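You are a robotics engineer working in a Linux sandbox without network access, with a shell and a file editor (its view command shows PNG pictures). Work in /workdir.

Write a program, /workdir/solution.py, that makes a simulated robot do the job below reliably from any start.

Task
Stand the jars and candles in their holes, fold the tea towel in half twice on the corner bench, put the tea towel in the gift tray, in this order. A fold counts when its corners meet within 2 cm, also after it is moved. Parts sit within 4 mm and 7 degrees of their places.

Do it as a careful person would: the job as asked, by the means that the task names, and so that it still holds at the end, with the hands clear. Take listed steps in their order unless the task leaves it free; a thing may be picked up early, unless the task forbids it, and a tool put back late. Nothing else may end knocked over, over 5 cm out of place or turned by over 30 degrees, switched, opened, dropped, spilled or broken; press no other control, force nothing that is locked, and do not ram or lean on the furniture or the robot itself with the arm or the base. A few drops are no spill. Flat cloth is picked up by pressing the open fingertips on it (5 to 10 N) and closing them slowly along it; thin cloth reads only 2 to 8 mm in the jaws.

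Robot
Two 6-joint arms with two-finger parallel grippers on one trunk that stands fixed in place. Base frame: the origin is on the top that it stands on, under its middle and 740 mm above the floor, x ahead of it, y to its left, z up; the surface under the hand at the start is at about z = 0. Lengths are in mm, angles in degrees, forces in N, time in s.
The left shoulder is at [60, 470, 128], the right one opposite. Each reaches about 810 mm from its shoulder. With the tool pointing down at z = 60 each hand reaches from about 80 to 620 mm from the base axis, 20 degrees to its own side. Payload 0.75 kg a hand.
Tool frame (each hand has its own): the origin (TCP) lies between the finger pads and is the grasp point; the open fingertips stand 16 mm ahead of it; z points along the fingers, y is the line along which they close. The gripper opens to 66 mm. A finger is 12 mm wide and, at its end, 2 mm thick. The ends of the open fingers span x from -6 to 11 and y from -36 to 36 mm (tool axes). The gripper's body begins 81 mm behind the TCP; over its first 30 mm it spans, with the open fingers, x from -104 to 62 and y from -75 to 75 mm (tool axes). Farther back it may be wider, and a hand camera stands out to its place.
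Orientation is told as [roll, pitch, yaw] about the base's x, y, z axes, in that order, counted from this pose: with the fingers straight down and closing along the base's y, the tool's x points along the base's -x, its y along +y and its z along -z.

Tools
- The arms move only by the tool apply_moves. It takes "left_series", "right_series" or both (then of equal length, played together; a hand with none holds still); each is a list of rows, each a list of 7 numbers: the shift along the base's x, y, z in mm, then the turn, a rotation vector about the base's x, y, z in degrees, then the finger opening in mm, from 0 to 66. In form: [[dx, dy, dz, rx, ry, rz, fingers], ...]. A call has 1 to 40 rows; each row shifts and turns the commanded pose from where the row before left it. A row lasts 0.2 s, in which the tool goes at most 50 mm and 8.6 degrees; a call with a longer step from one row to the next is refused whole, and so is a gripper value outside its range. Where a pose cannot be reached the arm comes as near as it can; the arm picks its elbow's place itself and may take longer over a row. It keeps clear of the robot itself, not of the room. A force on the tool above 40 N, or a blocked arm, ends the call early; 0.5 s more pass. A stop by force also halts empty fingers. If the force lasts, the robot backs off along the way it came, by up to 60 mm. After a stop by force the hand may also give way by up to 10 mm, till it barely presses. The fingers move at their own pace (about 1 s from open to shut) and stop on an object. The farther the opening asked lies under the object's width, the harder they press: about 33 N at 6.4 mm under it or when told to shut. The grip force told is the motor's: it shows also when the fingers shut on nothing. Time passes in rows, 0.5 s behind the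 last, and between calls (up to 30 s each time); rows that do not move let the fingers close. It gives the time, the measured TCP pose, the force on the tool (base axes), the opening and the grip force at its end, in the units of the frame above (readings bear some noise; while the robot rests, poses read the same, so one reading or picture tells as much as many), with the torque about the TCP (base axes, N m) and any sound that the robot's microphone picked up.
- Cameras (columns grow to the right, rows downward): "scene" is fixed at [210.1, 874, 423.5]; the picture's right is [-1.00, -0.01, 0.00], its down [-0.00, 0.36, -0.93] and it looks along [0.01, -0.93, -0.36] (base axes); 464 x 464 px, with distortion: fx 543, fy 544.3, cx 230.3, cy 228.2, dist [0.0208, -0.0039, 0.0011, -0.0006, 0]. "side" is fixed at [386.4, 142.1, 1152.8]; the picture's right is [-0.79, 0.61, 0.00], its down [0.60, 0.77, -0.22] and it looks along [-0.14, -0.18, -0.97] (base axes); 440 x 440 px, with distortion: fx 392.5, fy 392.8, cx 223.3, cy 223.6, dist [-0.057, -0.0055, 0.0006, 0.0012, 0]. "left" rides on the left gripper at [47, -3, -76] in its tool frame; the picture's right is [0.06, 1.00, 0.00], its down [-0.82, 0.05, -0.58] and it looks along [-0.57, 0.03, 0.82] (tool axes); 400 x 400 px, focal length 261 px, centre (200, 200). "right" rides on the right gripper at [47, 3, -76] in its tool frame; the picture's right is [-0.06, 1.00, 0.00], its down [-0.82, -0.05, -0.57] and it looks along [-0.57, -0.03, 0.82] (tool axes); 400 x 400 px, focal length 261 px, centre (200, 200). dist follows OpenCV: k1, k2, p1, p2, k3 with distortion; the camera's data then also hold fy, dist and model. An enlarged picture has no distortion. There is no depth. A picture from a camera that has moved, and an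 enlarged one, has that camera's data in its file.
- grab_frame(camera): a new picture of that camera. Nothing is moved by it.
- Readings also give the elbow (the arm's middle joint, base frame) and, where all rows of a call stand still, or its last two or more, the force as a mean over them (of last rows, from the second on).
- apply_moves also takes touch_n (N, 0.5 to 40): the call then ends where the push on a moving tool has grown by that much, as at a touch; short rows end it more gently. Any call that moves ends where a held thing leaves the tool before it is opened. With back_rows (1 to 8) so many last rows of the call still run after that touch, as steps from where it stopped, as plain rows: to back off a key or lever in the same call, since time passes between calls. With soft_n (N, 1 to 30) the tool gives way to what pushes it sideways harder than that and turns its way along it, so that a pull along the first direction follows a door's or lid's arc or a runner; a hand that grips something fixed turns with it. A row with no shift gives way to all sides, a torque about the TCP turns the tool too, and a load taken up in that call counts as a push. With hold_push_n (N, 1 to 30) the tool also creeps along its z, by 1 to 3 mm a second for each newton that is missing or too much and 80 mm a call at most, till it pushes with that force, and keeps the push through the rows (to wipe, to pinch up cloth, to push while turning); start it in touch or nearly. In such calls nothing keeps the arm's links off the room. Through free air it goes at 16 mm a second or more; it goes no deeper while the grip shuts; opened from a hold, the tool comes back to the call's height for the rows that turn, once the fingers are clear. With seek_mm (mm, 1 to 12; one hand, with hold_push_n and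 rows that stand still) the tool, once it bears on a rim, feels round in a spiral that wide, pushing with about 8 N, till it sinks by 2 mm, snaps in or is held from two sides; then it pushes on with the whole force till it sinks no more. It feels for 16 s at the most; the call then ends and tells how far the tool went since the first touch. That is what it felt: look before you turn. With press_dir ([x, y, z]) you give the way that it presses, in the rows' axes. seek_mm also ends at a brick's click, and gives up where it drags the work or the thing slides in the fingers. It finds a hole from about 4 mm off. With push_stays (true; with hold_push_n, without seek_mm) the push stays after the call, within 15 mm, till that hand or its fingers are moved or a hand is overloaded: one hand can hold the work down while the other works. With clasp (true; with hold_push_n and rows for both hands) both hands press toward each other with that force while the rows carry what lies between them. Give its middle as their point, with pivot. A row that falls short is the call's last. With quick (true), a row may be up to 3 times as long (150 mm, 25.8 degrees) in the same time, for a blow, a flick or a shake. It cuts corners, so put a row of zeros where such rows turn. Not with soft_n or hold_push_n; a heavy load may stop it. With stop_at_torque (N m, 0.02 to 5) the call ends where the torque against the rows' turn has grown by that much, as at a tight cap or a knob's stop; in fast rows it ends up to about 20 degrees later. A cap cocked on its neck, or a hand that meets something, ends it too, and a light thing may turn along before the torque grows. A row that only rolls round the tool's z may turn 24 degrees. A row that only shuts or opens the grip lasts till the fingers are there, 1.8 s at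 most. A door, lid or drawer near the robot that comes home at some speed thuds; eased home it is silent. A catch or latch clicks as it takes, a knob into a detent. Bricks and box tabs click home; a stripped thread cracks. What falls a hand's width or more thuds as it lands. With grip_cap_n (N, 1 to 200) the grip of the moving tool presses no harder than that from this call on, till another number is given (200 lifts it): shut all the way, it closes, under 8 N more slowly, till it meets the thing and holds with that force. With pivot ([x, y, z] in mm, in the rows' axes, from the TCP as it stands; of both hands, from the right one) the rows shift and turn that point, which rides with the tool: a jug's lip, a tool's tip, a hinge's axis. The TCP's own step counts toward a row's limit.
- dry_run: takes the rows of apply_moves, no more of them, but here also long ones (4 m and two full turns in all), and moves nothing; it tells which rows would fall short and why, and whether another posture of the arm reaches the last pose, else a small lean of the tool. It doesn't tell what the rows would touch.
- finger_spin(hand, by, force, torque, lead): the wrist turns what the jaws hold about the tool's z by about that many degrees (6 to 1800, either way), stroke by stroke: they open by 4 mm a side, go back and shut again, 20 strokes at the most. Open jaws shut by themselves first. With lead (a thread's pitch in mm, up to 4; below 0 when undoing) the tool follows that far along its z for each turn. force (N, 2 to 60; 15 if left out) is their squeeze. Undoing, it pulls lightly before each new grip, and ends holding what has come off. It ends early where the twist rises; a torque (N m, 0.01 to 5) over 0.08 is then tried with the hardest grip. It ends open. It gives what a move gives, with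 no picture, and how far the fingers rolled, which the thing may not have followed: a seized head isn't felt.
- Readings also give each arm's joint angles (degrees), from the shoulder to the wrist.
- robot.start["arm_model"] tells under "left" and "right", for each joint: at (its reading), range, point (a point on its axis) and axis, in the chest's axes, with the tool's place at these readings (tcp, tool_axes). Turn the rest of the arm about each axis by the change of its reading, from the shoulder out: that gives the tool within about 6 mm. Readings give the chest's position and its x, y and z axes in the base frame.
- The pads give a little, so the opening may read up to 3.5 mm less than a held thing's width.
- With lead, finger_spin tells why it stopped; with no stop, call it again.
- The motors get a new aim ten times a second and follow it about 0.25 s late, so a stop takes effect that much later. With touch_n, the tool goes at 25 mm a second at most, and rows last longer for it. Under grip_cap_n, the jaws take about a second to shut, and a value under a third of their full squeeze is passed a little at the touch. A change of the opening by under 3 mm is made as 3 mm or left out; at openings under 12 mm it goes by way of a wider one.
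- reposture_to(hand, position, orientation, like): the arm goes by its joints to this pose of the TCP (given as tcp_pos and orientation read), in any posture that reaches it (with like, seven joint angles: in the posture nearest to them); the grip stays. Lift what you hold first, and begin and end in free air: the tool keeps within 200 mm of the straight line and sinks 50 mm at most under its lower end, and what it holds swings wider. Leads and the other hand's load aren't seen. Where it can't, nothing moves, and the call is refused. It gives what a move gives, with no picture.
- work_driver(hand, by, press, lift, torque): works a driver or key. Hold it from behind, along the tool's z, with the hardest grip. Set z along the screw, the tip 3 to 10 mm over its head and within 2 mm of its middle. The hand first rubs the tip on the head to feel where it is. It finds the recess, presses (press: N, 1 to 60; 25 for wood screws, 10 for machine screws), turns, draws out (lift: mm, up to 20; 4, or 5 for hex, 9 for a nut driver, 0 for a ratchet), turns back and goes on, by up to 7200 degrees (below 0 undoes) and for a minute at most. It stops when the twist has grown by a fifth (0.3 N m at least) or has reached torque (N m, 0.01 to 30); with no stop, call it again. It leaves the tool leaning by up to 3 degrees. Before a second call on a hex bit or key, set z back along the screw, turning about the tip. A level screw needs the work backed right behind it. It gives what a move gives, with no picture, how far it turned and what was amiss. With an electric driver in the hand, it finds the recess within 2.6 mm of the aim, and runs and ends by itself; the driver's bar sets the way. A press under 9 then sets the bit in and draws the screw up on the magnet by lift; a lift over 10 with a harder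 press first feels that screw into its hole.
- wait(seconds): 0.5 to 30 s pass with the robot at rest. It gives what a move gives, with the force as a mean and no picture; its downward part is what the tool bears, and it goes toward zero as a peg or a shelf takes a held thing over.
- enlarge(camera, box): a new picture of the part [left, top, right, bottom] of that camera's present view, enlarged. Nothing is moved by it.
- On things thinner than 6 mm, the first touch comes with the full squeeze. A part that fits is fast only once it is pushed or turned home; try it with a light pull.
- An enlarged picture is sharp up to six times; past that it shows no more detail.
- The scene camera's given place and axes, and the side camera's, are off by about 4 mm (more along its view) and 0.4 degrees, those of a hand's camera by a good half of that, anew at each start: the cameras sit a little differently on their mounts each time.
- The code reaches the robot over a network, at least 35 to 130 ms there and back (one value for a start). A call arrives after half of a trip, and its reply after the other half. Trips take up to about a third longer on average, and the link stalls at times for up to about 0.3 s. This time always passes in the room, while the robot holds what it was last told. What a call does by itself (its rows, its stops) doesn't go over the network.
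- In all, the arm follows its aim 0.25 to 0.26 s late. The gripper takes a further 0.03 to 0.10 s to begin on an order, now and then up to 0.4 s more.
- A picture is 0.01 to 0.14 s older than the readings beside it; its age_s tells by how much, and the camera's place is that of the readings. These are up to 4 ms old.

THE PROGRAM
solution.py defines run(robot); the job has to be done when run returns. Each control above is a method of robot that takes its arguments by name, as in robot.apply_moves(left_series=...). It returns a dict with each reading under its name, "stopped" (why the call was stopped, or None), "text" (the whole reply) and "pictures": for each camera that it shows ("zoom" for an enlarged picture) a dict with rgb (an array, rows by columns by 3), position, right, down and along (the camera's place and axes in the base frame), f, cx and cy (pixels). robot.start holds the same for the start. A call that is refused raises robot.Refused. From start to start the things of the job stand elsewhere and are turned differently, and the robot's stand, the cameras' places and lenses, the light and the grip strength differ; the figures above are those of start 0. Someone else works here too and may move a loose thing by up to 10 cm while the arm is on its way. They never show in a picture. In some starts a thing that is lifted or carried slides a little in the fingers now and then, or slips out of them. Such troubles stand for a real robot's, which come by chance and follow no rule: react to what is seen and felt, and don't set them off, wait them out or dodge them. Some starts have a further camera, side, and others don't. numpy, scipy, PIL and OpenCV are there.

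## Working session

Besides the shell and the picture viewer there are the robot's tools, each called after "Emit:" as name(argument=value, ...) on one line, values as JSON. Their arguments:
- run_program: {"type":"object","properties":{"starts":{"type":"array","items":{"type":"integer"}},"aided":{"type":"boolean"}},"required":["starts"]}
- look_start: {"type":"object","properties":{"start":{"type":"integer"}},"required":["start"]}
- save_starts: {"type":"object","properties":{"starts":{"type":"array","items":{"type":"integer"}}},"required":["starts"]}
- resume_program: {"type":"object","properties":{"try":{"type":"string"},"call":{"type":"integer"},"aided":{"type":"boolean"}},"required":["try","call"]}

Start 0 reads:
clock: 0.0
left_tcp_pos: [339.9, 98.3, 215.8]
left_orientation: [0.7, 0.4, 0.0]
left_wrist_force: [0.2, 0.9, 0.7]
left_ft_torque: [-0.05, 0.0, 0.03]
left_opening: 66.0
left_grasp_force: 0.1
left_joint angles: [53.1, 22.5, 0.0, 61.1, -0.1, 97.2, 53.0]
left_elbow: [162.0, 334.0, 382.1]
right_tcp_pos: [307.8, -175.6, 288.5]
right_orientation: [-0.5, 0.3, 0.0]
right_wrist_force: [-0.3, -0.5, 0.0]
right_ft_torque: [0.01, 0.01, 0.01]
right_opening: 66.0
right_grasp_force: 0.1
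right_joint angles: [49.9, 6.9, 0.0, 69.7, 0.0, 104.0, 49.9]
right_elbow: [121.0, -397.2, 419.1]
chest position: [0.1, -0.2, 128.0]
chest axes: [[1.0, 0.0, 0.0], [0.0, 1.0, 0.0], [0.0, 0.0, 1.0]]
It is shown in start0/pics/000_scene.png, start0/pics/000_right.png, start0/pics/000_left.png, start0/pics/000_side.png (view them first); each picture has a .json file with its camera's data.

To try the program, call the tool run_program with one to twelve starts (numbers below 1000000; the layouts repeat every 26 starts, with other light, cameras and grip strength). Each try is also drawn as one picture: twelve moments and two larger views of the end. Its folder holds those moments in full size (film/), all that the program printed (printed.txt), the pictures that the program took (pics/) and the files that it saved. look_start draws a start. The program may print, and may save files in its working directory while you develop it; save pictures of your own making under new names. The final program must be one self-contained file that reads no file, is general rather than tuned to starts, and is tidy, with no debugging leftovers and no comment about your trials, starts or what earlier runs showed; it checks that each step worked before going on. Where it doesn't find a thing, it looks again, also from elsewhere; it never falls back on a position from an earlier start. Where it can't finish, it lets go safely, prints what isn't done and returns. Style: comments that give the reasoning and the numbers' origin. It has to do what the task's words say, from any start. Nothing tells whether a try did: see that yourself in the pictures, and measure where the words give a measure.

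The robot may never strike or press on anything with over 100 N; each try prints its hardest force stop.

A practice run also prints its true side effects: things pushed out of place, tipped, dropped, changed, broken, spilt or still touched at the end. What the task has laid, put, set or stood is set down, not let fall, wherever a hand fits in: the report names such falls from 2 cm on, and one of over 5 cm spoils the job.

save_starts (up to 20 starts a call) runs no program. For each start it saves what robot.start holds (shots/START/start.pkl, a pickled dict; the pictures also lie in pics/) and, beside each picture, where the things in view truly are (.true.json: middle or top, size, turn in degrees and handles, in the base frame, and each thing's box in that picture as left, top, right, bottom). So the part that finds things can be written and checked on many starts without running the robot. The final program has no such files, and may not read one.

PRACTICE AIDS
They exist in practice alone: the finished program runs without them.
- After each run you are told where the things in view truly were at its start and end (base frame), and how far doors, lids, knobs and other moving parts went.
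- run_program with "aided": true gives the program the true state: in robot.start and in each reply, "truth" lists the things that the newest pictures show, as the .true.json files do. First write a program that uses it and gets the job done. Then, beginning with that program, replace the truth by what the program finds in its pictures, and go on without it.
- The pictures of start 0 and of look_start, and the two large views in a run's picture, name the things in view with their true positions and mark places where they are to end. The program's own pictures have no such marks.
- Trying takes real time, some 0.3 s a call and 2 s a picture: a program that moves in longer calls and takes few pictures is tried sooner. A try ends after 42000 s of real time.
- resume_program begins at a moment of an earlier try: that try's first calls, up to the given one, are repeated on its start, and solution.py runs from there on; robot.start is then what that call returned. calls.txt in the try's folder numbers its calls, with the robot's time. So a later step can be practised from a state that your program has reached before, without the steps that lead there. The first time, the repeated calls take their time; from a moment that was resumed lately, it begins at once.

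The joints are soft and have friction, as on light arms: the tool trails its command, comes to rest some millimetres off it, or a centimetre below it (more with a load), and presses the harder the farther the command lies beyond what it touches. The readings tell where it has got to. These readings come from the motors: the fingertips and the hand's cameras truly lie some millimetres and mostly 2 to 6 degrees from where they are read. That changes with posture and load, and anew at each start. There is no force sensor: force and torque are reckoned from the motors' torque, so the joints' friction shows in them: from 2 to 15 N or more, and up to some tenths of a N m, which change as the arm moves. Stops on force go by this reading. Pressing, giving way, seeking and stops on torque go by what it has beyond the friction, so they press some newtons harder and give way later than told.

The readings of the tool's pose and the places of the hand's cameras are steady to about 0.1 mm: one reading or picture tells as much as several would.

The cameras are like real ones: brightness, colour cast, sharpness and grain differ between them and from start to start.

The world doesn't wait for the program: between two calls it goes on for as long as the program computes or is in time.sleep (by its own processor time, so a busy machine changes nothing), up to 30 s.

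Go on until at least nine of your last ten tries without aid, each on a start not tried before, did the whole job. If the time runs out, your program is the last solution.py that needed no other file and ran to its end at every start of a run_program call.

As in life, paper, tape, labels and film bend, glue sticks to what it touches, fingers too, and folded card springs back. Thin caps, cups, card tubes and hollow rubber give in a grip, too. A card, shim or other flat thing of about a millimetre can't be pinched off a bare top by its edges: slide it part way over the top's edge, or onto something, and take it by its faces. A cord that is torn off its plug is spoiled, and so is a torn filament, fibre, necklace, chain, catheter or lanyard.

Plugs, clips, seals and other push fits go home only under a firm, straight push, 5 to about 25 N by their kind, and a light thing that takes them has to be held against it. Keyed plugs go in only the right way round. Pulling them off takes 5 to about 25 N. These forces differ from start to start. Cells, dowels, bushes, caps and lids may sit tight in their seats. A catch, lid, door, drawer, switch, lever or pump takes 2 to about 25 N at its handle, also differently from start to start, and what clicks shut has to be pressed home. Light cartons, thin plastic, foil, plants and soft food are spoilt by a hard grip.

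```bash
cd /workdir; ls -laR . | head -50; cat start0/pics/*.json; nproc; free -g; python3 -c "import cv2, numpy, scipy; print(cv2.__version__, numpy.__version__, scipy.__version__)"; python3 --version
```

```text
.:
total 16
drwxr-xr-x  4 agent agent 4096 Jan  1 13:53 .
drwxr-xr-x 22 root  root  4096 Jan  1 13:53 ..
drwxr-xr-x  2 agent agent 4096 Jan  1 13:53 pics
drwxr-xr-x  3 agent agent 4096 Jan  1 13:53 start0

./pics:
total 8
drwxr-xr-x 2 agent agent 4096 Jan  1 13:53 .
drwxr-xr-x 4 agent agent 4096 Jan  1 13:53 ..

./start0:
total 12
drwxr-xr-x 3 agent agent 4096 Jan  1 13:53 .
drwxr-xr-x 4 agent agent 4096 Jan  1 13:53 ..
drwxr-xr-x 2 agent agent 4096 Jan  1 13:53 pics

./start0/pics:
total 1056
drwxr-xr-x 2 agent agent   4096 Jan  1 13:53 .
drwxr-xr-x 3 agent agent   4096 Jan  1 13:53 ..
-rw-r--r-- 1 agent agent    193 Jan  1  1970 000_left.json
-rw-r--r-- 1 agent agent 195404 Jan  1  1970 000_left.png
-rw-r--r-- 1 agent agent    197 Jan  1  1970 000_right.json
-rw-r--r-- 1 agent agent 191931 Jan  1  1970 000_right.png
-rw-r--r-- 1 agent agent    275 Jan  1  1970 000_scene.json
-rw-r--r-- 1 agent agent 336784 Jan  1  1970 000_scene.png
-rw-r--r-- 1 agent agent    274 Jan  1  1970 000_side.json
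-rw-r--r-- 1 agent agent 325286 Jan  1  1970 000_side.png
{"position": [293.2, 94.4, 292.4], "right": [-0.0578, 0.9983, 0.013], "down": [0.8205, 0.0401, 0.5702], "along": [0.5687, 0.0435, -0.8214], "f": 261.3, "cx": 200.0, "cy": 200.0, "age_s": 0.038}{"position": [259.7, -171.6, 364.2], "right": [0.0614, 0.9981, -0.0079], "down": [0.8198, -0.0459, 0.5709], "along": [0.5694, -0.0416, -0.821], "f": 261.3, "cx": 200.0, "cy": 200.0, "age_s": 0.024}{"position": [210.1, 874.0, 423.5], "right": [-0.9999, -0.0127, 0.0], "down": [-0.0045, 0.3553, -0.9347], "along": [0.0119, -0.9347, -0.3554], "f": 543.0, "cx": 230.3, "cy": 228.2, "fy": 544.3, "dist": [0.0208, -0.0039, 0.0011, -0.0006, 0], "model": "radial", "age_s": 0.051}{"position": [386.4, 142.1, 1152.8], "right": [-0.7899, 0.6133, 0.0], "down": [0.5976, 0.7697, -0.2247], "along": [-0.1378, -0.1775, -0.9744], "f": 392.5, "cx": 223.3, "cy": 223.6, "fy": 392.8, "dist": [-0.057, -0.0055, 0.0006, 0.0012, 0], "model": "radial", "age_s": 0.073}2
               total        used        free      shared  buff/cache   available
Mem:               3           0           3           0           0           3
Swap:              0           0           0
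4.12.0 2.3.5 1.16.1
Python 3.13.15
```

View /workdir/start0/pics/000_scene.png

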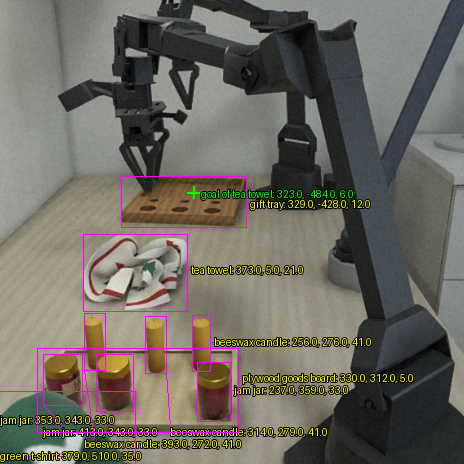

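View /workdir/start0/pics/000_side.png

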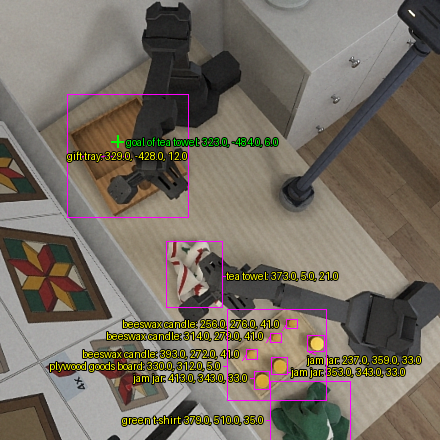

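View /workdir/start0/pics/000_left.png

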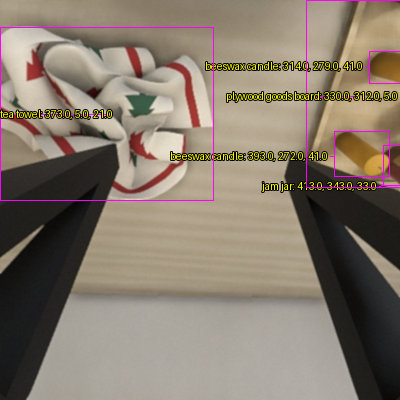

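View /workdir/start0/pics/000_right.png

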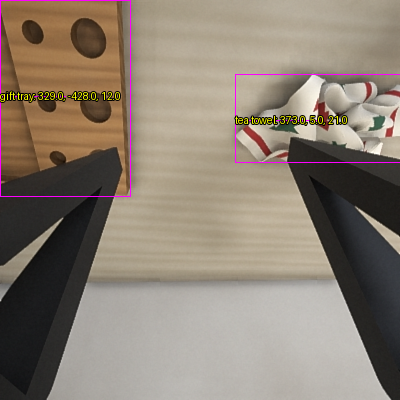

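Emit:
save_starts(starts=[0,1,2,3,4,5,6,7,8,9,10,11,12,13,14,15,16,17,18,19])

```text
shots/0: start.pkl, pics/000_scene.true.json, pics/000_right.true.json, pics/000_left.true.json, pics/000_side.true.json
shots/1: start.pkl, pics/000_scene.true.json, pics/000_right.true.json, pics/000_left.true.json, pics/000_side.true.json
shots/2: start.pkl, pics/000_scene.true.json, pics/000_right.true.json, pics/000_left.true.json, pics/000_side.true.json
shots/3: start.pkl, pics/000_scene.true.json, pics/000_right.true.json, pics/000_left.true.json, pics/000_side.true.json
shots/4: start.pkl, pics/000_scene.true.json, pics/000_right.true.json, pics/000_left.true.json, pics/000_side.true.json
shots/5: start.pkl, pics/000_scene.true.json, pics/000_right.true.json, pics/000_left.true.json, pics/000_side.true.json
shots/6: start.pkl, pics/000_scene.true.json, pics/000_right.true.json, pics/000_left.true.json, pics/000_side.true.json
shots/7: start.pkl, pics/000_scene.true.json, pics/000_right.true.json, pics/000_left.true.json, pics/000_side.true.json
shots/8: start.pkl, pics/000_scene.true.json, pics/000_right.true.json, pics/000_left.true.json, pics/000_side.true.json
shots/9: start.pkl, pics/000_scene.true.json, pics/000_right.true.json, pics/000_left.true.json, pics/000_side.true.json
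shots/10: start.pkl, pics/000_scene.true.json, pics/000_right.true.json, pics/000_left.true.json, pics/000_side.true.json
shots/11: start.pkl, pics/000_scene.true.json, pics/000_right.true.json, pics/000_left.true.json, pics/000_side.true.json
shots/12: start.pkl, pics/000_scene.true.json, pics/000_right.true.json, pics/000_left.true.json, pics/000_side.true.json
shots/13: start.pkl, pics/000_scene.true.json, pics/000_right.true.json, pics/000_left.true.json, pics/000_side.true.json
shots/14: start.pkl, pics/000_scene.true.json, pics/000_right.true.json, pics/000_left.true.json, pics/000_side.true.json
shots/15: start.pkl, pics/000_scene.true.json, pics/000_right.true.json, pics/000_left.true.json, pics/000_side.true.json
shots/16: start.pkl, pics/000_scene.true.json, pics/000_right.true.json, pics/000_left.true.json, pics/000_side.true.json
shots/17: start.pkl, pics/000_scene.true.json, pics/000_right.true.json, pics/000_left.true.json, pics/000_side.true.json
shots/18: start.pkl, pics/000_scene.true.json, pics/000_right.true.json, pics/000_left.true.json, pics/000_side.true.json
shots/19: start.pkl, pics/000_scene.true.json, pics/000_right.true.json, pics/000_left.true.json, pics/000_side.true.json
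```

Emit:
save_starts(starts=[20,21,22,23,24,25])

```text
shots/20: start.pkl, pics/000_scene.true.json, pics/000_right.true.json, pics/000_left.true.json, pics/000_side.true.json
shots/21: start.pkl, pics/000_scene.true.json, pics/000_right.true.json, pics/000_left.true.json, pics/000_side.true.json
shots/22: start.pkl, pics/000_scene.true.json, pics/000_right.true.json, pics/000_left.true.json, pics/000_side.true.json
shots/23: start.pkl, pics/000_scene.true.json, pics/000_right.true.json, pics/000_left.true.json, pics/000_side.true.json
shots/24: start.pkl, pics/000_scene.true.json, pics/000_right.true.json, pics/000_left.true.json, pics/000_side.true.json
shots/25: start.pkl, pics/000_scene.true.json, pics/000_right.true.json, pics/000_left.true.json, pics/000_side.true.json
```

```bash
cd /workdir; ls shots/0 shots/0/pics; for f in shots/0/pics/*.true.json; do echo $f; cat $f; echo; done; python3 -c "
import pickle, numpy as np
d=pickle.load(open('shots/0/start.pkl','rb'))
for k,v in d.items():
    if k=='pictures':
        for c,p in v.items(): print(c,{a:(b.shape if a=='rgb' else b) for a,b in p.items()})
    else: print(k,repr(v))
"; pip list 2>/dev/null
```

```text
shots/0:
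pics
start.pkl

shots/0/pics:
000_left.json
000_left.png
000_left.true.json
000_right.json
000_right.png
000_right.true.json
000_scene.json
000_scene.png
000_scene.true.json
000_side.json
000_side.png
000_side.true.json
shots/0/pics/000_left.true.json
{"time_s": 0.0, "things": [{"name": "gift tray", "centre": [329.0, -428.0, 12.0], "size": [256.0, 310.0, 24.0], "yaw": -6.0, "tilt": 0, "foot_top_z": [0.0, 24.0]}, {"name": "jam jar", "centre": [237.0, 359.0, 33.0], "size": [38.0, 38.0, 54.0], "yaw": 2.0, "tilt": 0, "foot_top_z": [6.0, 60.0]}, {"name": "jam jar", "centre": [353.0, 343.0, 33.0], "size": [38.0, 38.0, 54.0], "yaw": -19.0, "tilt": 0, "foot_top_z": [6.0, 60.0]}, {"name": "jam jar", "centre": [413.0, 343.0, 33.0], "size": [38.0, 38.0, 54.0], "yaw": -90.0, "tilt": 0, "foot_top_z": [6.0, 60.0], "box": [383, 145, 400, 185]}, {"name": "beeswax candle", "centre": [256.0, 276.0, 41.0], "size": [22.0, 22.0, 70.0], "yaw": -90.0, "tilt": 0, "foot_top_z": [6.0, 76.0]}, {"name": "beeswax candle", "centre": [314.0, 279.0, 41.0], "size": [22.0, 22.0, 70.0], "yaw": 149.0, "tilt": 0, "foot_top_z": [6.0, 76.0], "box": [369, 51, 400, 83]}, {"name": "beeswax candle", "centre": [393.0, 272.0, 41.0], "size": [22.0, 22.0, 70.0], "yaw": -135.0, "tilt": 0, "foot_top_z": [6.0, 76.0], "box": [334, 131, 389, 176]}, {"name": "tea towel", "centre": [373.0, 5.0, 21.0], "corners": [[306.0, -52.0, 48.0], [385.0, -123.0, 3.0], [458.0, 78.0, 13.0], [341.0, 107.0, 2.0]], "top_z": 74.0, "own_corners": [[387.0, 120.0, 2.0], [318.0, -9.0, 1.0], [394.0, -110.0, 1.0], [404.0, 79.0, 1.0]], "lies_open": 0.24, "box": [0, 27, 213, 200]}, {"name": "corner bench", "top": [300.0, -22.0, 0.0], "size": [1295.0, 786.0], "yaw": -90.0}, {"name": "gift tray", "top": [323.0, -484.0, 6.0], "size": [240.0, 180.0], "yaw":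 -6.0}, {"name": "plywood goods board", "centre": [330.0, 312.0, 5.0], "size": [150.0, 240.0, 10.0], "yaw": -90.0, "tilt": 0, "foot_top_z": [0.0, 10.0], "box": [306, 0, 400, 187]}, {"name": "green t-shirt", "centre": [379.0, 510.0, 35.0], "corners": [[288.0, 457.0, 7.0], [448.0, 428.0, 10.0], [476.0, 556.0, 2.0], [338.0, 618.0, 11.0]], "top_z": 120.0, "own_corners": [[281.0, 488.0, 2.0], [371.0, 475.0, 1.0], [450.0, 439.0, 1.0], [344.0, 608.0, 1.0]], "lies_open": 0.22, "neck": [476.0, 549.0, 8.0]}]}
shots/0/pics/000_right.true.json
{"time_s": 0.0, "things": [{"name": "gift tray", "centre": [329.0, -428.0, 12.0], "size": [256.0, 310.0, 24.0], "yaw": -6.0, "tilt": 0, "foot_top_z": [0.0, 24.0], "box": [0, 0, 130, 196]}, {"name": "jam jar", "centre": [237.0, 359.0, 33.0], "size": [38.0, 38.0, 54.0], "yaw": 2.0, "tilt": 0, "foot_top_z": [6.0, 60.0]}, {"name": "jam jar", "centre": [353.0, 343.0, 33.0], "size": [38.0, 38.0, 54.0], "yaw": -19.0, "tilt": 0, "foot_top_z": [6.0, 60.0]}, {"name": "jam jar", "centre": [413.0, 343.0, 33.0], "size": [38.0, 38.0, 54.0], "yaw": -90.0, "tilt": 0, "foot_top_z": [6.0, 60.0]}, {"name": "beeswax candle", "centre": [256.0, 276.0, 41.0], "size": [22.0, 22.0, 70.0], "yaw": -90.0, "tilt": 0, "foot_top_z": [6.0, 76.0]}, {"name": "beeswax candle", "centre": [314.0, 279.0, 41.0], "size": [22.0, 22.0, 70.0], "yaw": 149.0, "tilt": 0, "foot_top_z": [6.0, 76.0]}, {"name": "beeswax candle", "centre": [393.0, 272.0, 41.0], "size": [22.0, 22.0, 70.0], "yaw": -135.0, "tilt": 0, "foot_top_z": [6.0, 76.0]}, {"name": "tea towel", "centre": [373.0, 5.0, 21.0], "corners": [[306.0, -52.0, 48.0], [385.0, -123.0, 3.0], [458.0, 78.0, 13.0], [341.0, 107.0, 2.0]], "top_z": 74.0, "own_corners": [[387.0, 120.0, 2.0], [318.0, -9.0, 1.0], [394.0, -110.0, 1.0], [404.0, 79.0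, 1.0]], "lies_open": 0.24, "box": [235, 74, 400, 162]}, {"name": "corner bench", "top": [300.0, -22.0, 0.0], "size": [1295.0, 786.0], "yaw": -90.0}, {"name": "gift tray", "top": [323.0, -484.0, 6.0], "size": [240.0, 180.0], "yaw": -6.0}, {"name": "plywood goods board", "centre": [330.0, 312.0, 5.0], "size": [150.0, 240.0, 10.0], "yaw": -90.0, "tilt": 0, "foot_top_z": [0.0, 10.0]}, {"name": "green t-shirt", "centre": [379.0, 510.0, 35.0], "corners": [[288.0, 457.0, 7.0], [448.0, 428.0, 10.0], [476.0, 556.0, 2.0], [338.0, 618.0, 11.0]], "top_z": 120.0, "own_corners": [[281.0, 488.0, 2.0], [371.0, 475.0, 1.0], [450.0, 439.0, 1.0], [344.0, 608.0, 1.0]], "lies_open": 0.22, "neck": [476.0, 549.0, 8.0]}]}
shots/0/pics/000_scene.true.json
{"time_s": 0.0, "things": [{"name": "gift tray", "centre": [329.0, -428.0, 12.0], "size": [256.0, 310.0, 24.0], "yaw": -6.0, "tilt": 0, "foot_top_z": [0.0, 24.0], "box": [121, 176, 246, 227]}, {"name": "jam jar", "centre": [237.0, 359.0, 33.0], "size": [38.0, 38.0, 54.0], "yaw": 2.0, "tilt": 0, "foot_top_z": [6.0, 60.0], "box": [197, 362, 230, 421]}, {"name": "jam jar", "centre": [353.0, 343.0, 33.0], "size": [38.0, 38.0, 54.0], "yaw": -19.0, "tilt": 0, "foot_top_z": [6.0, 60.0], "box": [96, 354, 133, 411]}, {"name": "jam jar", "centre": [413.0, 343.0, 33.0], "size": [38.0, 38.0, 54.0], "yaw": -90.0, "tilt": 0, "foot_top_z": [6.0, 60.0], "box": [43, 354, 82, 405]}, {"name": "beeswax candle", "centre": [256.0, 276.0, 41.0], "size": [22.0, 22.0, 70.0], "yaw": -90.0, "tilt": 0, "foot_top_z": [6.0, 76.0], "box": [192, 315, 210, 371]}, {"name": "beeswax candle", "centre": [314.0, 279.0, 41.0], "size": [22.0, 22.0, 70.0], "yaw": 149.0, "tilt": 0, "foot_top_z": [6.0, 76.0], "box": [145, 316, 166, 373]}, {"name": "beeswax candle", "centre": [393.0, 272.0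, 41.0], "size": [22.0, 22.0, 70.0], "yaw": -135.0, "tilt": 0, "foot_top_z": [6.0, 76.0], "box": [84, 313, 105, 370]}, {"name": "tea towel", "centre": [373.0, 5.0, 21.0], "corners": [[306.0, -52.0, 48.0], [385.0, -123.0, 3.0], [458.0, 78.0, 13.0], [341.0, 107.0, 2.0]], "top_z": 74.0, "own_corners": [[387.0, 120.0, 2.0], [318.0, -9.0, 1.0], [394.0, -110.0, 1.0], [404.0, 79.0, 1.0]], "lies_open": 0.24, "box": [83, 234, 187, 311]}, {"name": "corner bench", "top": [300.0, -22.0, 0.0], "size": [1295.0, 786.0], "yaw": -90.0}, {"name": "gift tray", "top": [323.0, -484.0, 6.0], "size": [240.0, 180.0], "yaw": -6.0}, {"name": "plywood goods board", "centre": [330.0, 312.0, 5.0], "size": [150.0, 240.0, 10.0], "yaw": -90.0, "tilt": 0, "foot_top_z": [0.0, 10.0], "box": [37, 348, 238, 432]}, {"name": "green t-shirt", "centre": [379.0, 510.0, 35.0], "corners": [[288.0, 457.0, 7.0], [448.0, 428.0, 10.0], [476.0, 556.0, 2.0], [338.0, 618.0, 11.0]], "top_z": 120.0, "own_corners": [[281.0, 488.0, 2.0], [371.0, 475.0, 1.0], [450.0, 439.0, 1.0], [344.0, 608.0, 1.0]], "lies_open": 0.22, "neck": [476.0, 549.0, 8.0], "box": [-7, 391, 135, 466]}]}
shots/0/pics/000_side.true.json
{"time_s": 0.0, "things": [{"name": "gift tray", "centre": [329.0, -428.0, 12.0], "size": [256.0, 310.0, 24.0], "yaw": -6.0, "tilt": 0, "foot_top_z": [0.0, 24.0], "box": [67, 94, 188, 217]}, {"name": "jam jar", "centre": [237.0, 359.0, 33.0], "size": [38.0, 38.0, 54.0], "yaw": 2.0, "tilt": 0, "foot_top_z": [6.0, 60.0], "box": [307, 335, 324, 351]}, {"name": "jam jar", "centre": [353.0, 343.0, 33.0], "size": [38.0, 38.0, 54.0], "yaw": -19.0, "tilt": 0, "foot_top_z": [6.0, 60.0], "box": [271, 357, 287, 374]}, {"name": "jam jar", "centre": [413.0, 343.0, 33.0], "size": [38.0, 38.0, 54.0], "yaw": -90.0, "tilt": 0, "foot_top_z":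 [6.0, 60.0], "box": [254, 371, 269, 389]}, {"name": "beeswax candle", "centre": [256.0, 276.0, 41.0], "size": [22.0, 22.0, 70.0], "yaw": -90.0, "tilt": 0, "foot_top_z": [6.0, 76.0], "box": [286, 319, 297, 328]}, {"name": "beeswax candle", "centre": [314.0, 279.0, 41.0], "size": [22.0, 22.0, 70.0], "yaw": 149.0, "tilt": 0, "foot_top_z": [6.0, 76.0], "box": [270, 333, 281, 342]}, {"name": "beeswax candle", "centre": [393.0, 272.0, 41.0], "size": [22.0, 22.0, 70.0], "yaw": -135.0, "tilt": 0, "foot_top_z": [6.0, 76.0], "box": [246, 349, 257, 359]}, {"name": "tea towel", "centre": [373.0, 5.0, 21.0], "corners": [[306.0, -52.0, 48.0], [385.0, -123.0, 3.0], [458.0, 78.0, 13.0], [341.0, 107.0, 2.0]], "top_z": 74.0, "own_corners": [[387.0, 120.0, 2.0], [318.0, -9.0, 1.0], [394.0, -110.0, 1.0], [404.0, 79.0, 1.0]], "lies_open": 0.24, "box": [166, 241, 222, 307]}, {"name": "corner bench", "top": [300.0, -22.0, 0.0], "size": [1295.0, 786.0], "yaw": -90.0}, {"name": "gift tray", "top": [323.0, -484.0, 6.0], "size": [240.0, 180.0], "yaw": -6.0}, {"name": "plywood goods board", "centre": [330.0, 312.0, 5.0], "size": [150.0, 240.0, 10.0], "yaw": -90.0, "tilt": 0, "foot_top_z": [0.0, 10.0], "box": [227, 309, 326, 400]}, {"name": "green t-shirt", "centre": [379.0, 510.0, 35.0], "corners": [[288.0, 457.0, 7.0], [448.0, 428.0, 10.0], [476.0, 556.0, 2.0], [338.0, 618.0, 11.0]], "top_z": 120.0, "own_corners": [[281.0, 488.0, 2.0], [371.0, 475.0, 1.0], [450.0, 439.0, 1.0], [344.0, 608.0, 1.0]], "lies_open": 0.22, "neck": [476.0, 549.0, 8.0], "box": [270, 381, 350, 455]}]}
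stopped None
text 'clock: 0.0\nleft_tcp_pos: [339.9, 98.3, 215.8]\nleft_orientation: [0.7, 0.4, 0.0]\nleft_wrist_force: [0.2, 0.9, 0.7]\nleft_ft_torque: [-0.05, 0.0, 0.03]\nleft_opening: 66.0\nleft_grasp_force: 0.1\nleft_joint angles: [53.1, 22.5, 0.0, 61.1, -0.1, 97.2, 53.0]\nleft_elbow: [162.0, 334.0, 382.1]\nright_tcp_pos: [307.8, -175.6, 288.5]\nright_orientation: [-0.5, 0.3, 0.0]\nright_wrist_force: [-0.3, -0.5, 0.0]\nright_ft_torque: [0.01, 0.01, 0.01]\nright_opening: 66.0\nright_grasp_force: 0.1\nright_joint angles: [49.9, 6.9, 0.0, 69.7, 0.0, 104.0, 49.9]\nright_elbow: [121.0, -397.2, 419.1]\nchest position: [0.1, -0.2, 128.0]\nchest axes: [[1.0, 0.0, 0.0], [0.0, 1.0, 0.0], [0.0, 0.0, 1.0]]'
clock 0.0
left_tcp_pos [339.9, 98.3, 215.8]
left_orientation [0.7, 0.4, 0.0]
left_wrist_force [0.2, 0.9, 0.7]
left_ft_torque [-0.05, 0.0, 0.03]
left_opening 66.0
left_grasp_force 0.1
left_joint angles [53.1, 22.5, 0.0, 61.1, -0.1, 97.2, 53.0]
left_elbow [162.0, 334.0, 382.1]
right_tcp_pos [307.8, -175.6, 288.5]
right_orientation [-0.5, 0.3, 0.0]
right_wrist_force [-0.3, -0.5, 0.0]
right_ft_torque [0.01, 0.01, 0.01]
right_opening 66.0
right_grasp_force 0.1
right_joint angles [49.9, 6.9, 0.0, 69.7, 0.0, 104.0, 49.9]
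right_elbow [121.0, -397.2, 419.1]
chest position [0.1, -0.2, 128.0]
chest axes [[1.0, 0.0, 0.0], [0.0, 1.0, 0.0], [0.0, 0.0, 1.0]]
scene {'position': array([210.1, 874. , 423.5]), 'right': array([-0.9999, -0.0127,  0.    ]), 'down': array([-0.0045,  0.3553, -0.9347]), 'along': array([ 0.0119, -0.9347, -0.3554]), 'f': 543.0, 'cx': 230.3, 'cy': 228.2, 'fy': 544.3, 'dist': array([ 0.0208, -0.0039,  0.0011, -0.0006,  0.    ]), 'model': 'radial', 'age_s': 0.051, 'rgb': (464, 464, 3)}
right {'position': array([ 259.7, -171.6,  364.2]), 'right': array([ 0.0614,  0.9981, -0.0079]), 'down': array([ 0.8198, -0.0459,  0.5709]), 'along': array([ 0.5694, -0.0416, -0.821 ]), 'f': 261.3, 'cx': 200.0, 'cy': 200.0, 'age_s': 0.024, 'rgb': (400, 400, 3)}
left {'position': array([293.2,  94.4, 292.4]), 'right': array([-0.0578,  0.9983,  0.013 ]), 'down': array([0.8205, 0.0401, 0.5702]), 'along': array([ 0.5687,  0.0435, -0.8214]), 'f': 261.3, 'cx': 200.0, 'cy': 200.0, 'age_s': 0.038, 'rgb': (400, 400, 3)}
side {'position': array([ 386.4,  142.1, 1152.8]), 'right': array([-0.7899,  0.6133,  0.    ]), 'down': array([ 0.5976,  0.7697, -0.2247]), 'along': array([-0.1378, -0.1775, -0.9744]), 'f': 392.5, 'cx': 223.3, 'cy': 223.6, 'fy': 392.8, 'dist': array([-0.057 , -0.0055,  0.0006,  0.0012,  0.    ]), 'model': 'radial', 'age_s': 0.073, 'rgb': (440, 440, 3)}
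arm_model {'left': {'at': [53.06, 22.52, 0.0, 61.1, -0.06, 97.17, 52.98], 'range': [[-175.0, 175.0], [-104.0, 70.0], [0.0, 0.0], [2.0, 178.0], [-175.0, 175.0], [-105.0, 126.0], [-175.0, 175.0]], 'point': [[60.0, 470.0, -48.0], [60.0, 470.0, 0.0], [60.0, 470.0, 0.0], [162.1, 334.2, 254.3], [281.6, 175.3, 276.6], [341.3, 95.9, 287.7], [340.5, 97.1, 182.9]], 'axis': [[0.0, 0.0, -1.0], [0.7993, 0.601, 0.0], [0.0, 0.0, 0.0], [0.7993, 0.601, 0.0], [-0.5973, 0.7943, -0.1111], [0.7992, 0.6011, 0.0011], [0.0074, -0.0117, 0.9999]], 'slides': [False, False, False, False, False, False, False], 'tcp': [339.9, 98.2, 87.9], 'tool_axes': [[-1.0, 0.0004, 0.0066], [0.0005, 0.9999, 0.0117], [-0.0066, 0.0117, -0.9999]]}, 'right': {'at': [49.94, 6.88, 0.0, 69.73, -0.04, 104.03, 49.9], 'range': [[-175.0, 175.0], [-104.0, 70.0], [0.0, 0.0], [2.0, 178.0], [-175.0, 175.0], [-105.0, 126.0], [-175.0, 175.0]], 'point': [[60.0, -470.0, -48.0], [60.0, -470.0, 0.0], [60.0, -470.0, 0.0], [121.2, -397.2, 290.7], [246.4, -248.3, 337.1], [309.0, -173.9, 360.3], [308.3, -174.8, 255.5]], 'axis': [[0.0, 0.0, 1.0], [-0.7654, 0.6435, 0.0], [0.0, 0.0, 0.0], [-0.7654, 0.6435, 0.0], [0.626, 0.7446, 0.2317], [-0.7653, 0.6437, -0.0008], [-0.0066, -0.009, -0.9999]], 'slides': [False, False, False, False, False, False, False], 'tcp': [307.7, -175.7, 160.5], 'tool_axes': [[-1.0, 0.0003, 0.0058], [0.0002, 1.0, -0.009], [-0.0058, -0.009, -0.9999]]}}
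```

```bash
cd /workdir; mkdir -p dev viz; cat > dev/summ.py <<'E'
import json,pickle,glob,sys
import numpy as np
for s in range(26):
    d=pickle.load(open(f'shots/{s}/start.pkl','rb'))
    t=json.load(open(f'shots/{s}/pics/000_scene.true.json'))['things']
    print('=====',s,list(d['pictures']),d['left_tcp_pos'],d['right_tcp_pos'],'scene',d['pictures']['scene']['position'],d['pictures']['scene']['along'], d['pictures']['scene']['f'],'side',d['pictures'].get('side',{}).get('position'))
    for th in t:
        th={k:v for k,v in th.items() if k not in('box',)}
        n=th.pop('name')
        print('  ',n,' '.join(f'{k}={v}' for k,v in th.items() if k not in ('corners',)).replace('.0',''))
E
python3 dev/summ.py | cut -c1-220 | head -150
```

```text
===== 0 ['scene', 'right', 'left', 'side'] [339.9, 98.3, 215.8] [307.8, -175.6, 288.5] scene [210.1 874.  423.5] [ 0.0119 -0.9347 -0.3554] 543.0 side [ 386.4  142.1 1152.8]
   gift tray centre=[329, -428, 12] size=[256, 310, 24] yaw=-6 tilt=0 foot_top_z=[0, 24]
   jam jar centre=[237, 359, 33] size=[38, 38, 54] yaw=2 tilt=0 foot_top_z=[6, 60]
   jam jar centre=[353, 343, 33] size=[38, 38, 54] yaw=-19 tilt=0 foot_top_z=[6, 60]
   jam jar centre=[413, 343, 33] size=[38, 38, 54] yaw=-90 tilt=0 foot_top_z=[6, 60]
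   beeswax candle centre=[256, 276, 41] size=[22, 22, 70] yaw=-90 tilt=0 foot_top_z=[6, 76]
   beeswax candle centre=[314, 279, 41] size=[22, 22, 70] yaw=149 tilt=0 foot_top_z=[6, 76]
   beeswax candle centre=[393, 272, 41] size=[22, 22, 70] yaw=-135 tilt=0 foot_top_z=[6, 76]
   tea towel centre=[373, 5, 21] top_z=74 own_corners=[[387, 120, 2], [318, -9, 1], [394, -110, 1], [404, 79, 1]] lies_open=0.24
   corner bench top=[300, -22, 0] size=[1295, 786] yaw=-90
   gift tray top=[323, -484, 6] size=[240, 180] yaw=-6
   plywood goods board centre=[330, 312, 5] size=[150, 240, 10] yaw=-90 tilt=0 foot_top_z=[0, 10]
   green t-shirt centre=[379, 510, 35] top_z=120 own_corners=[[281, 488, 2], [371, 475, 1], [450, 439, 1], [344, 608, 1]] lies_open=0.22 neck=[476, 549, 8]
===== 1 ['scene', 'right', 'left', 'side'] [334.0, 118.9, 252.6] [354.8, -221.6, 216.4] scene [299.4 819.8 369.3] [-0.0314 -0.9605 -0.2766] 548.7 side [ 395.1  267.1 1037.2]
   gift tray centre=[327, -310, 12] size=[256, 310, 24] yaw=66 tilt=0 foot_top_z=[0, 24]
   jam jar centre=[305, 277, 33] size=[38, 38, 54] yaw=35 tilt=0 foot_top_z=[6, 60]
   jam jar centre=[393, 274, 33] size=[38, 38, 54] yaw=-91 tilt=0 foot_top_z=[6, 60]
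   jam jar centre=[467, 272, 33] size=[38, 38, 54] yaw=-91 tilt=0 foot_top_z=[6, 60]
   beeswax candle centre=[318, 208, 41] size=[22, 22, 70] yaw=-91 tilt=0 foot_top_z=[6, 76]
   beeswax candle centre=[392, 206, 41] size=[22, 22, 70] yaw=-91 tilt=0 foot_top_z=[6, 76]
   beeswax candle centre=[433, 204, 41] size=[22, 22, 70] yaw=0 tilt=0 foot_top_z=[6, 76]
   tea towel centre=[436, -23, 23] top_z=75 own_corners=[[453, 91, 2], [379, -39, 2], [410, -142, 1], [511, 25, 1]] lies_open=0.23
   corner bench top=[350, -72, 0] size=[1295, 786] yaw=-90
   gift tray top=[379, -333, 6] size=[240, 180] yaw=66
   plywood goods board centre=[393, 242, 5] size=[150, 240, 10] yaw=-91 tilt=0 foot_top_z=[0, 10]
   green t-shirt centre=[429, 460, 35] top_z=120 own_corners=[[331, 438, 2], [421, 425, 1], [500, 389, 1], [394, 558, 1]] lies_open=0.22 neck=[526, 499, 8]
===== 2 ['scene', 'right', 'left', 'side'] [326.5, 136.8, 216.0] [333.4, -119.1, 215.9] scene [349.8 929.3 353.3] [-0.1208 -0.952  -0.2813] 619.9 side [ 388.4  -50.5 1151.7]
   gift tray centre=[317, -305, 12] size=[256, 310, 24] yaw=-74 tilt=0 foot_top_z=[0, 24]
   jam jar centre=[256, 394, 33] size=[38, 38, 54] yaw=-90 tilt=0 foot_top_z=[6, 60]
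   jam jar centre=[330, 394, 33] size=[38, 38, 54] yaw=-90 tilt=0 foot_top_z=[6, 60]
   jam jar centre=[404, 394, 33] size=[38, 38, 54] yaw=-90 tilt=0 foot_top_z=[6, 60]
   beeswax candle centre=[256, 326, 41] size=[22, 22, 70] yaw=-90 tilt=0 foot_top_z=[6, 76]
   beeswax candle centre=[352, 326, 41] size=[22, 22, 70] yaw=-94 tilt=0 foot_top_z=[6, 76]
   beeswax candle centre=[404, 326, 41] size=[22, 22, 70] yaw=-90 tilt=0 foot_top_z=[6, 76]
   tea towel centre=[339, 25, 21] top_z=70 own_corners=[[338, 142, 2], [279, 7, 2], [370, -80, 1], [404, 107, 1]] lies_open=0.23
   corner bench top=[300, 28, 0] size=[1295, 786] yaw=-90
   gift tray top=[262, -320, 6] size=[240, 180] yaw=-74
   plywood goods board centre=[330, 362, 5] size=[150, 240, 10] yaw=-90 tilt=0 foot_top_z=[0, 10]
===== 3 ['scene', 'right', 'left', 'side'] [316.1, 159.8, 252.7] [330.3, -127.4, 247.9] scene [280.1 887.5 447.6] [-0.0128 -0.926  -0.3773] 619.9 side [ -79.     1.2 1040.4]
   gift tray centre=[389, -252, 12] size=[256, 310, 24] yaw=-177 tilt=0 foot_top_z=[0, 24]
   jam jar centre=[246, 367, 33] size=[38, 38, 54] yaw=-112 tilt=0 foot_top_z=[6, 60]
   jam jar centre=[315, 356, 33] size=[38, 38, 54] yaw=-85 tilt=0 foot_top_z=[6, 60]
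   jam jar centre=[380, 349, 33] size=[38, 38, 54] yaw=136 tilt=0 foot_top_z=[6, 60]
   beeswax candle centre=[409, 283, 41] size=[22, 22, 70] yaw=-6 tilt=0 foot_top_z=[6, 76]
   beeswax candle centre=[296, 307, 41] size=[22, 22, 70] yaw=82 tilt=0 foot_top_z=[6, 76]
   beeswax candle centre=[365, 292, 41] size=[22, 22, 70] yaw=23 tilt=0 foot_top_z=[6, 76]
   tea towel centre=[388, -16, 22] top_z=70 own_corners=[[412, 101, 2], [337, -28, 1], [403, -121, 7], [478, 27, 1]] lies_open=0.24
   corner bench top=[300, -22, 0] size=[1295, 786] yaw=-90
   gift tray top=[386, -195, 6] size=[240, 180] yaw=-177
   plywood goods board centre=[318, 325, 5] size=[150, 240, 10] yaw=-85 tilt=0 foot_top_z=[0, 10]
   green t-shirt centre=[378, 510, 35] top_z=120 own_corners=[[281, 489, 2], [371, 475, 1], [450, 439, 1], [344, 608, 1]] lies_open=0.22 neck=[476, 549, 8]
===== 4 ['scene', 'right', 'left', 'side'] [322.5, 146.3, 242.9] [327.7, -136.4, 247.9] scene [485.5 773.3 564.7] [-0.2551 -0.8245 -0.5051] 525.0 side [ 478.9  106.2 1092.5]
   gift tray centre=[346, -276, 12] size=[256, 310, 24] yaw=-30 tilt=0 foot_top_z=[0, 24]
   jam jar centre=[306, 314, 33] size=[38, 38, 54] yaw=-88 tilt=0 foot_top_z=[6, 60]
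   jam jar centre=[380, 317, 33] size=[38, 38, 54] yaw=-88 tilt=0 foot_top_z=[6, 60]
   jam jar centre=[470, 308, 33] size=[38, 38, 54] yaw=18 tilt=0 foot_top_z=[6, 60]
   beeswax candle centre=[325, 258, 41] size=[22, 22, 70] yaw=-3 tilt=0 foot_top_z=[6, 76]
   beeswax candle centre=[382, 249, 41] size=[22, 22, 70] yaw=-88 tilt=0 foot_top_z=[6, 76]
   beeswax candle centre=[386, 195, 35] size=[22, 22, 70] yaw=107 tilt=0 foot_top_z=[0, 70]
   tea towel centre=[403, -7, 23] top_z=70 own_corners=[[418, 100, 2], [356, -30, 1], [433, -119, 1], [487, 58, 1]] lies_open=0.24
   corner bench top=[350, -72, 0] size=[1295, 786] yaw=-90
   gift tray top=[317, -325, 6] size=[240, 180] yaw=-30
   plywood goods board centre=[381, 285, 5] size=[150, 240, 10] yaw=-88 tilt=0 foot_top_z=[0, 10]
   green t-shirt centre=[429, 460, 35] top_z=120 own_corners=[[331, 438, 2], [421, 425, 1], [500, 389, 1], [394, 558, 1]] lies_open=0.22 neck=[526, 499, 8]
===== 5 ['scene', 'right', 'left', 'side'] [321.9, 148.4, 216.5] [331.5, -124.0, 216.3] scene [-464.1  456.8  535.3] [ 0.7749 -0.4851 -0.4053] 450.9 side [-113.6  -18.4 1057.4]
   gift tray centre=[332, -246, 12] size=[256, 310, 24] yaw=50 tilt=0 foot_top_z=[0, 24]
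   jam jar centre=[248, 337, 33] size=[38, 38, 54] yaw=-123 tilt=0 foot_top_z=[6, 60]
   jam jar centre=[350, 320, 33] size=[38, 38, 54] yaw=88 tilt=0 foot_top_z=[6, 60]
   jam jar centre=[422, 322, 33] size=[38, 38, 54] yaw=-49 tilt=0 foot_top_z=[6, 60]
   beeswax candle centre=[256, 276, 41] size=[22, 22, 70] yaw=-90 tilt=0 foot_top_z=[6, 76]
   beeswax candle centre=[337, 268, 41] size=[22, 22, 70] yaw=77 tilt=0 foot_top_z=[6, 76]
   beeswax candle centre=[423, 258, 41] size=[22, 22, 70] yaw=64 tilt=0 foot_top_z=[6, 76]
   tea towel centre=[371, -17, 23] top_z=72 own_corners=[[382, 89, 2], [315, -38, 1], [377, -139, 25], [457, 47, 1]] lies_open=0.22
   corner bench top=[300, -22, 0] size=[1295, 786] yaw=-90
   gift tray top=[376, -283, 6] size=[240, 180] yaw=50
   plywood goods board centre=[330, 312, 5] size=[150, 240, 10] yaw=-90 tilt=0 foot_top_z=[0, 10]
   green t-shirt centre=[379, 510, 35] top_z=120 own_corners=[[281, 488, 2], [371, 475, 1], [450, 439, 1], [344, 608, 1]] lies_open=0.22 neck=[476, 549, 8]
===== 6 ['scene', 'right', 'left', 'side'] [350.5, 52.8, 214.7] [348.4, -232.2, 247.1] scene [-209.8  993.9  690. ] [ 0.4101 -0.8045 -0.4297] 619.9 side [-115.1   58.  1438.1]
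   gift tray centre=[379, -396, 12] size=[256, 310, 24] yaw=-59 tilt=0 foot_top_z=[0, 24]
   jam jar centre=[305, 254, 33] size=[38, 38, 54] yaw=93 tilt=0 foot_top_z=[6, 60]
   jam jar centre=[442, 213, 33] size=[38, 38, 54] yaw=79 tilt=0 foot_top_z=[6, 60]
   jam jar centre=[467, 306, 33] size=[38, 38, 54] yaw=-73 tilt=0 foot_top_z=[6, 60]
   beeswax candle centre=[336, 207, 41] size=[22, 22, 70] yaw=-10 tilt=0 foot_top_z=[6, 76]
   beeswax candle centre=[387, 246, 41] size=[22, 22, 70] yaw=18 tilt=0 foot_top_z=[6, 76]
   beeswax candle centre=[513, 203, 35] size=[22, 22, 70] yaw=-1 tilt=0 foot_top_z=[0, 70]
   tea towel centre=[399, -33, 23] top_z=74 own_corners=[[426, 79, 2], [348, -48, 1], [391, -160, 1], [483, 32, 1]] lies_open=0.22
   corner bench top=[350, -72, 0] size=[1295, 786] yaw=-90
   gift tray top=[331, -425, 6] size=[240, 180] yaw=-59
   plywood goods board centre=[380, 262, 5] size=[150, 240, 10] yaw=-90 tilt=0 foot_top_z=[0, 10]
   green t-shirt centre=[429, 460, 35] top_z=120 own_corners=[[331, 438, 2], [421, 425, 1], [500, 389, 1], [394, 558, 1]] lies_open=0.22 neck=[526, 499, 8]
===== 7 ['scene', 'right', 'left', 'side'] [373.0, 190.3, 216.5] [337.6, -105.9, 215.9] scene [365.8 923.2 414.5] [-0.1118 -0.933  -0.342 ] 619.9 side [ 432.3   99.  1165. ]
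   gift tray centre=[410, -368, 12] size=[256, 310, 24] yaw=-85 tilt=0 foot_top_z=[0, 24]
   jam jar centre=[321, 388, 33] size=[38, 38, 54] yaw=-86 tilt=0 foot_top_z=[6, 60]
   jam jar centre=[395, 393, 33] size=[38, 38, 54] yaw=-86 tilt=0 foot_top_z=[6, 60]
   jam jar centre=[456, 390, 33] size=[38, 38, 54] yaw=130 tilt=0 foot_top_z=[6, 60]
   beeswax candle centre=[326, 320, 41] size=[22, 22, 70] yaw=-86 tilt=0 foot_top_z=[6, 76]
   beeswax candle centre=[392, 311, 41] size=[22, 22, 70] yaw=-76 tilt=0 foot_top_z=[6, 76]
   beeswax candle centre=[473, 330, 41] size=[22, 22, 70] yaw=-86 tilt=0 foot_top_z=[6, 76]
   tea towel centre=[447, 113, 21] top_z=74 own_corners=[[483, 220, 1], [398, 104, 1], [431, -8, 1], [537, 188, 2]] lies_open=0.19
   corner bench top=[350, 28, 0] size=[1295, 786] yaw=-90
   gift tray top=[353, -373, 6] size=[240, 180] yaw=-85
   plywood goods board centre=[397, 361, 5] size=[150, 240, 10] yaw=-86 tilt=0 foot_top_z=[0, 10]
   green t-shirt centre=[428, 560, 35] top_z=120 own_corners=[[331, 539, 2], [421, 525, 1], [500, 489, 1], [394, 658, 1]] lies_open=0.22 neck=[526, 599, 8]
===== 8 ['scene', 'right', 'left', 'side'] [340.7, 96.2, 242.8] [356.4, -218.8, 217.0] scene [325.9 835.1 418.9] [-0.0756 -0.9334 -0.3507] 598.4 side [ 445.    89.2 1464. ]
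   gift tray centre=[347, -313, 12] size=[256, 310, 24] yaw=-115 tilt=0 foot_top_z=[0, 24]
   jam jar centre=[333, 283, 33] size=[38, 38, 54] yaw=133 tilt=0 foot_top_z=[6, 60]
   jam jar centre=[399, 300, 33] size=[38, 38, 54] yaw=72 tilt=0 foot_top_z=[6, 60]
   jam jar centre=[453, 287, 33] size=[38, 38, 54] yaw=-94 tilt=0 foot_top_z=[6, 60]
   beeswax candle centre=[323, 224, 41] size=[22, 22, 70] yaw=0 tilt=0 foot_top_z=[6, 76]
   beeswax candle centre=[390, 210, 41] size=[22, 22, 70] yaw=-2 tilt=0 foot_top_z=[6, 76]
   beeswax candle centre=[473, 209, 41] size=[22, 22, 70] yaw=144 tilt=0 foot_top_z=[6, 76]
   tea towel centre=[447, -21, 21] top_z=86 own_corners=[[468, 96, 1], [390, -26, 1], [424, -153, 1], [524, 47, 1]] lies_open=0.25
   corner bench top=[350, -72, 0] size=[1295, 786] yaw=-90
   gift tray top=[295, -288, 6] size=[240, 180] yaw=-115
   plywood goods board centre=[378, 259, 5] size=[150, 240, 10] yaw=-94 tilt=0 foot_top_z=[0, 10]
   green t-shirt centre=[429, 460, 35] top_z=120 own_corners=[[331, 438, 2], [421, 425, 1], [500, 389, 1], [394, 558, 1]] lies_open=0.22 neck=[526, 499, 8]
===== 9 ['scene', 'right', 'left', 'side'] [339.1, 101.8, 215.1] [373.2, -188.7, 216.5] scene [418.3 822.6 352.4] [-0.2163 -0.9333 -0.2867] 579.0 side [ 244.1  216.  1068.9]
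   gift tray centre=[327, -303, 12] size=[256, 310, 24] yaw=157 tilt=0 foot_top_z=[0, 24]
   jam jar centre=[295, 294, 33] size=[38, 38, 54] yaw=-171 tilt=0 foot_top_z=[6, 60]
   jam jar centre=[380, 270, 33] size=[38, 38, 54] yaw=83 tilt=0 foot_top_z=[6, 60]
   jam jar centre=[459, 285, 33] size=[38, 38, 54] yaw=-93 tilt=0 foot_top_z=[6, 60]
   beeswax candle centre=[315, 240, 41] size=[22, 22, 70] yaw=51 tilt=0 foot_top_z=[6, 76]
   beeswax candle centre=[381, 221, 41] size=[22, 22, 70] yaw=-93 tilt=0 foot_top_z=[6, 76]
   beeswax candle centre=[455, 217, 41] size=[22, 22, 70] yaw=-93 tilt=0 foot_top_z=[6, 76]
   tea towel centre=[395, -54, 22] top_z=72 own_corners=[[411, 55, 1], [348, -68, 1], [418, -162, 1], [480, 22, 1]] lies_open=0.23
   corner bench top=[350, -72, 0] size=[1295, 786] yaw=-90
   gift tray top=[349, -250, 6] size=[240, 180] yaw=157
   plywood goods board centre=[383, 257, 5] size=[150, 240, 10] yaw=-93 tilt=0 foot_top_z=[0, 10]
   green t-shirt centre=[429, 460, 35] top_z=120 own_corners=[[331, 438, 2], [421, 425, 1], [500, 389, 1], [394, 558, 1]] lies_open=0.22 neck=[526, 499, 8]
===== 10 ['scene', 'right', 'left', 'side'] [284.3, 211.1, 315.5] [339.9, -99.2, 215.7] scene [250.2 926.7 386.3] [ 0.0836 -0.9472 -0.3095] 619.9 side [ 447.2 -313.7 1414.4]
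   gift tray centre=[358, -174, 12] size=[256, 310, 24] yaw=144 tilt=0 foot_top_z=[0, 24]
   jam jar centre=[310, 367, 33] size=[38, 38, 54] yaw=-83 tilt=0 foot_top_z=[6, 60]
   jam jar centre=[384, 376, 33] size=[38, 38, 54] yaw=-83 tilt=0 foot_top_z=[6, 60]
   jam jar centre=[458, 396, 33] size=[38, 38, 54] yaw=84 tilt=0 foot_top_z=[6, 60]
   beeswax candle centre=[355, 316, 41] size=[22, 22, 70] yaw=-87 tilt=0 foot_top_z=[6, 76]
   beeswax candle centre=[416, 328, 41] size=[22, 22, 70] yaw=104 tilt=0 foot_top_z=[6, 76]
   beeswax candle centre=[496, 300, 41] size=[22, 22, 70] yaw=111 tilt=0 foot_top_z=[6, 76]
   tea towel centre=[421, 91, 24] top_z=69 own_corners=[[440, 201, 1], [372, 74, 3], [413, -22, 1], [511, 130, 22]] lies_open=0.18
   corner bench top=[350, 28, 0] size=[1295, 786] yaw=-90
   gift tray top=[391, -128, 6] size=[240, 180] yaw=144
   plywood goods board centre=[388, 344, 5] size=[150, 240, 10] yaw=-83 tilt=0 foot_top_z=[0, 10]
===== 11 ['scene', 'right', 'left', 'side'] [302.1, 185.8, 296.2] [344.7, -83.6, 241.3] scene [ 26.3 818.6 479.7] [ 0.3037 -0.8591 -0.4119] 475.7 side [ 363.   148.2 1050.7]
   gift tray centre=[280, -196, 12] size=[256, 310, 24] yaw=94 tilt=0 foot_top_z=[0, 24]
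   jam jar centre=[324, 343, 33] size=[38, 38, 54] yaw=-112 tilt=0 foot_top_z=[6, 60]
   jam jar centre=[383, 365, 33] size=[38, 38, 54] yaw=-84 tilt=0 foot_top_z=[6, 60]
   jam jar centre=[456, 373, 33] size=[38, 38, 54] yaw=-84 tilt=0 foot_top_z=[6, 60]
   beeswax candle centre=[316, 289, 41] size=[22, 22, 70] yaw=-84 tilt=0 foot_top_z=[6, 76]
   beeswax candle centre=[420, 282, 41] size=[22, 22, 70] yaw=-140 tilt=0 foot_top_z=[6, 76]
   beeswax candle centre=[474, 321, 41] size=[22, 22, 70] yaw=-114 tilt=0 foot_top_z=[6, 76]
   tea towel centre=[446, 49, 22] top_z=67 own_corners=[[461, 158, 1], [396, 45, 1], [433, -62, 1], [525, 94, 2]] lies_open=0.21Traceback (most recent call last):
  File "/workdir/dev/summ.py", line 10, in <module>
    print('  ',n,' '.join(f'{k}={v}' for k,v in th.items() if k not in ('corners',)).replace('.0',''))
    ~~~~~^^^^^^^^^^^^^^^^^^^^^^^^^^^^^^^^^^^^^^^^^^^^^^^^^^^^^^^^^^^^^^^^^^^^^^^^^^^^^^^^^^^^^^^^^^^^^
BrokenPipeError: [Errno 32] Broken pipe
```

```bash
cd /workdir; cat > dev/mont.py <<'E'
import pickle,cv2,numpy as np
for cam in ['scene','side','left','right']:
  for part in range(3):
    ims=[]
    for s in range(part*9,min(26,part*9+9)):
        d=pickle.load(open(f'shots/{s}/start.pkl','rb'))
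        p=d['pictures'].get(cam)
        im=np.zeros((464,464,3),np.uint8)
        if p is not None:
            im=cv2.resize(p['rgb'][:,:,::-1],(464,464))
        im=im.copy();cv2.putText(im,str(s),(5,25),0,0.9,(0,255,255),2)
        ims.append(im)
    while len(ims)<9: ims.append(np.zeros((464,464,3),np.uint8))
    cv2.imwrite(f'viz/m_{cam}{part}.png',np.vstack([np.hstack(ims[i*3:i*3+3]) for i in range(3)]))
E
python3 dev/mont.py
```

```text
(no output)
```

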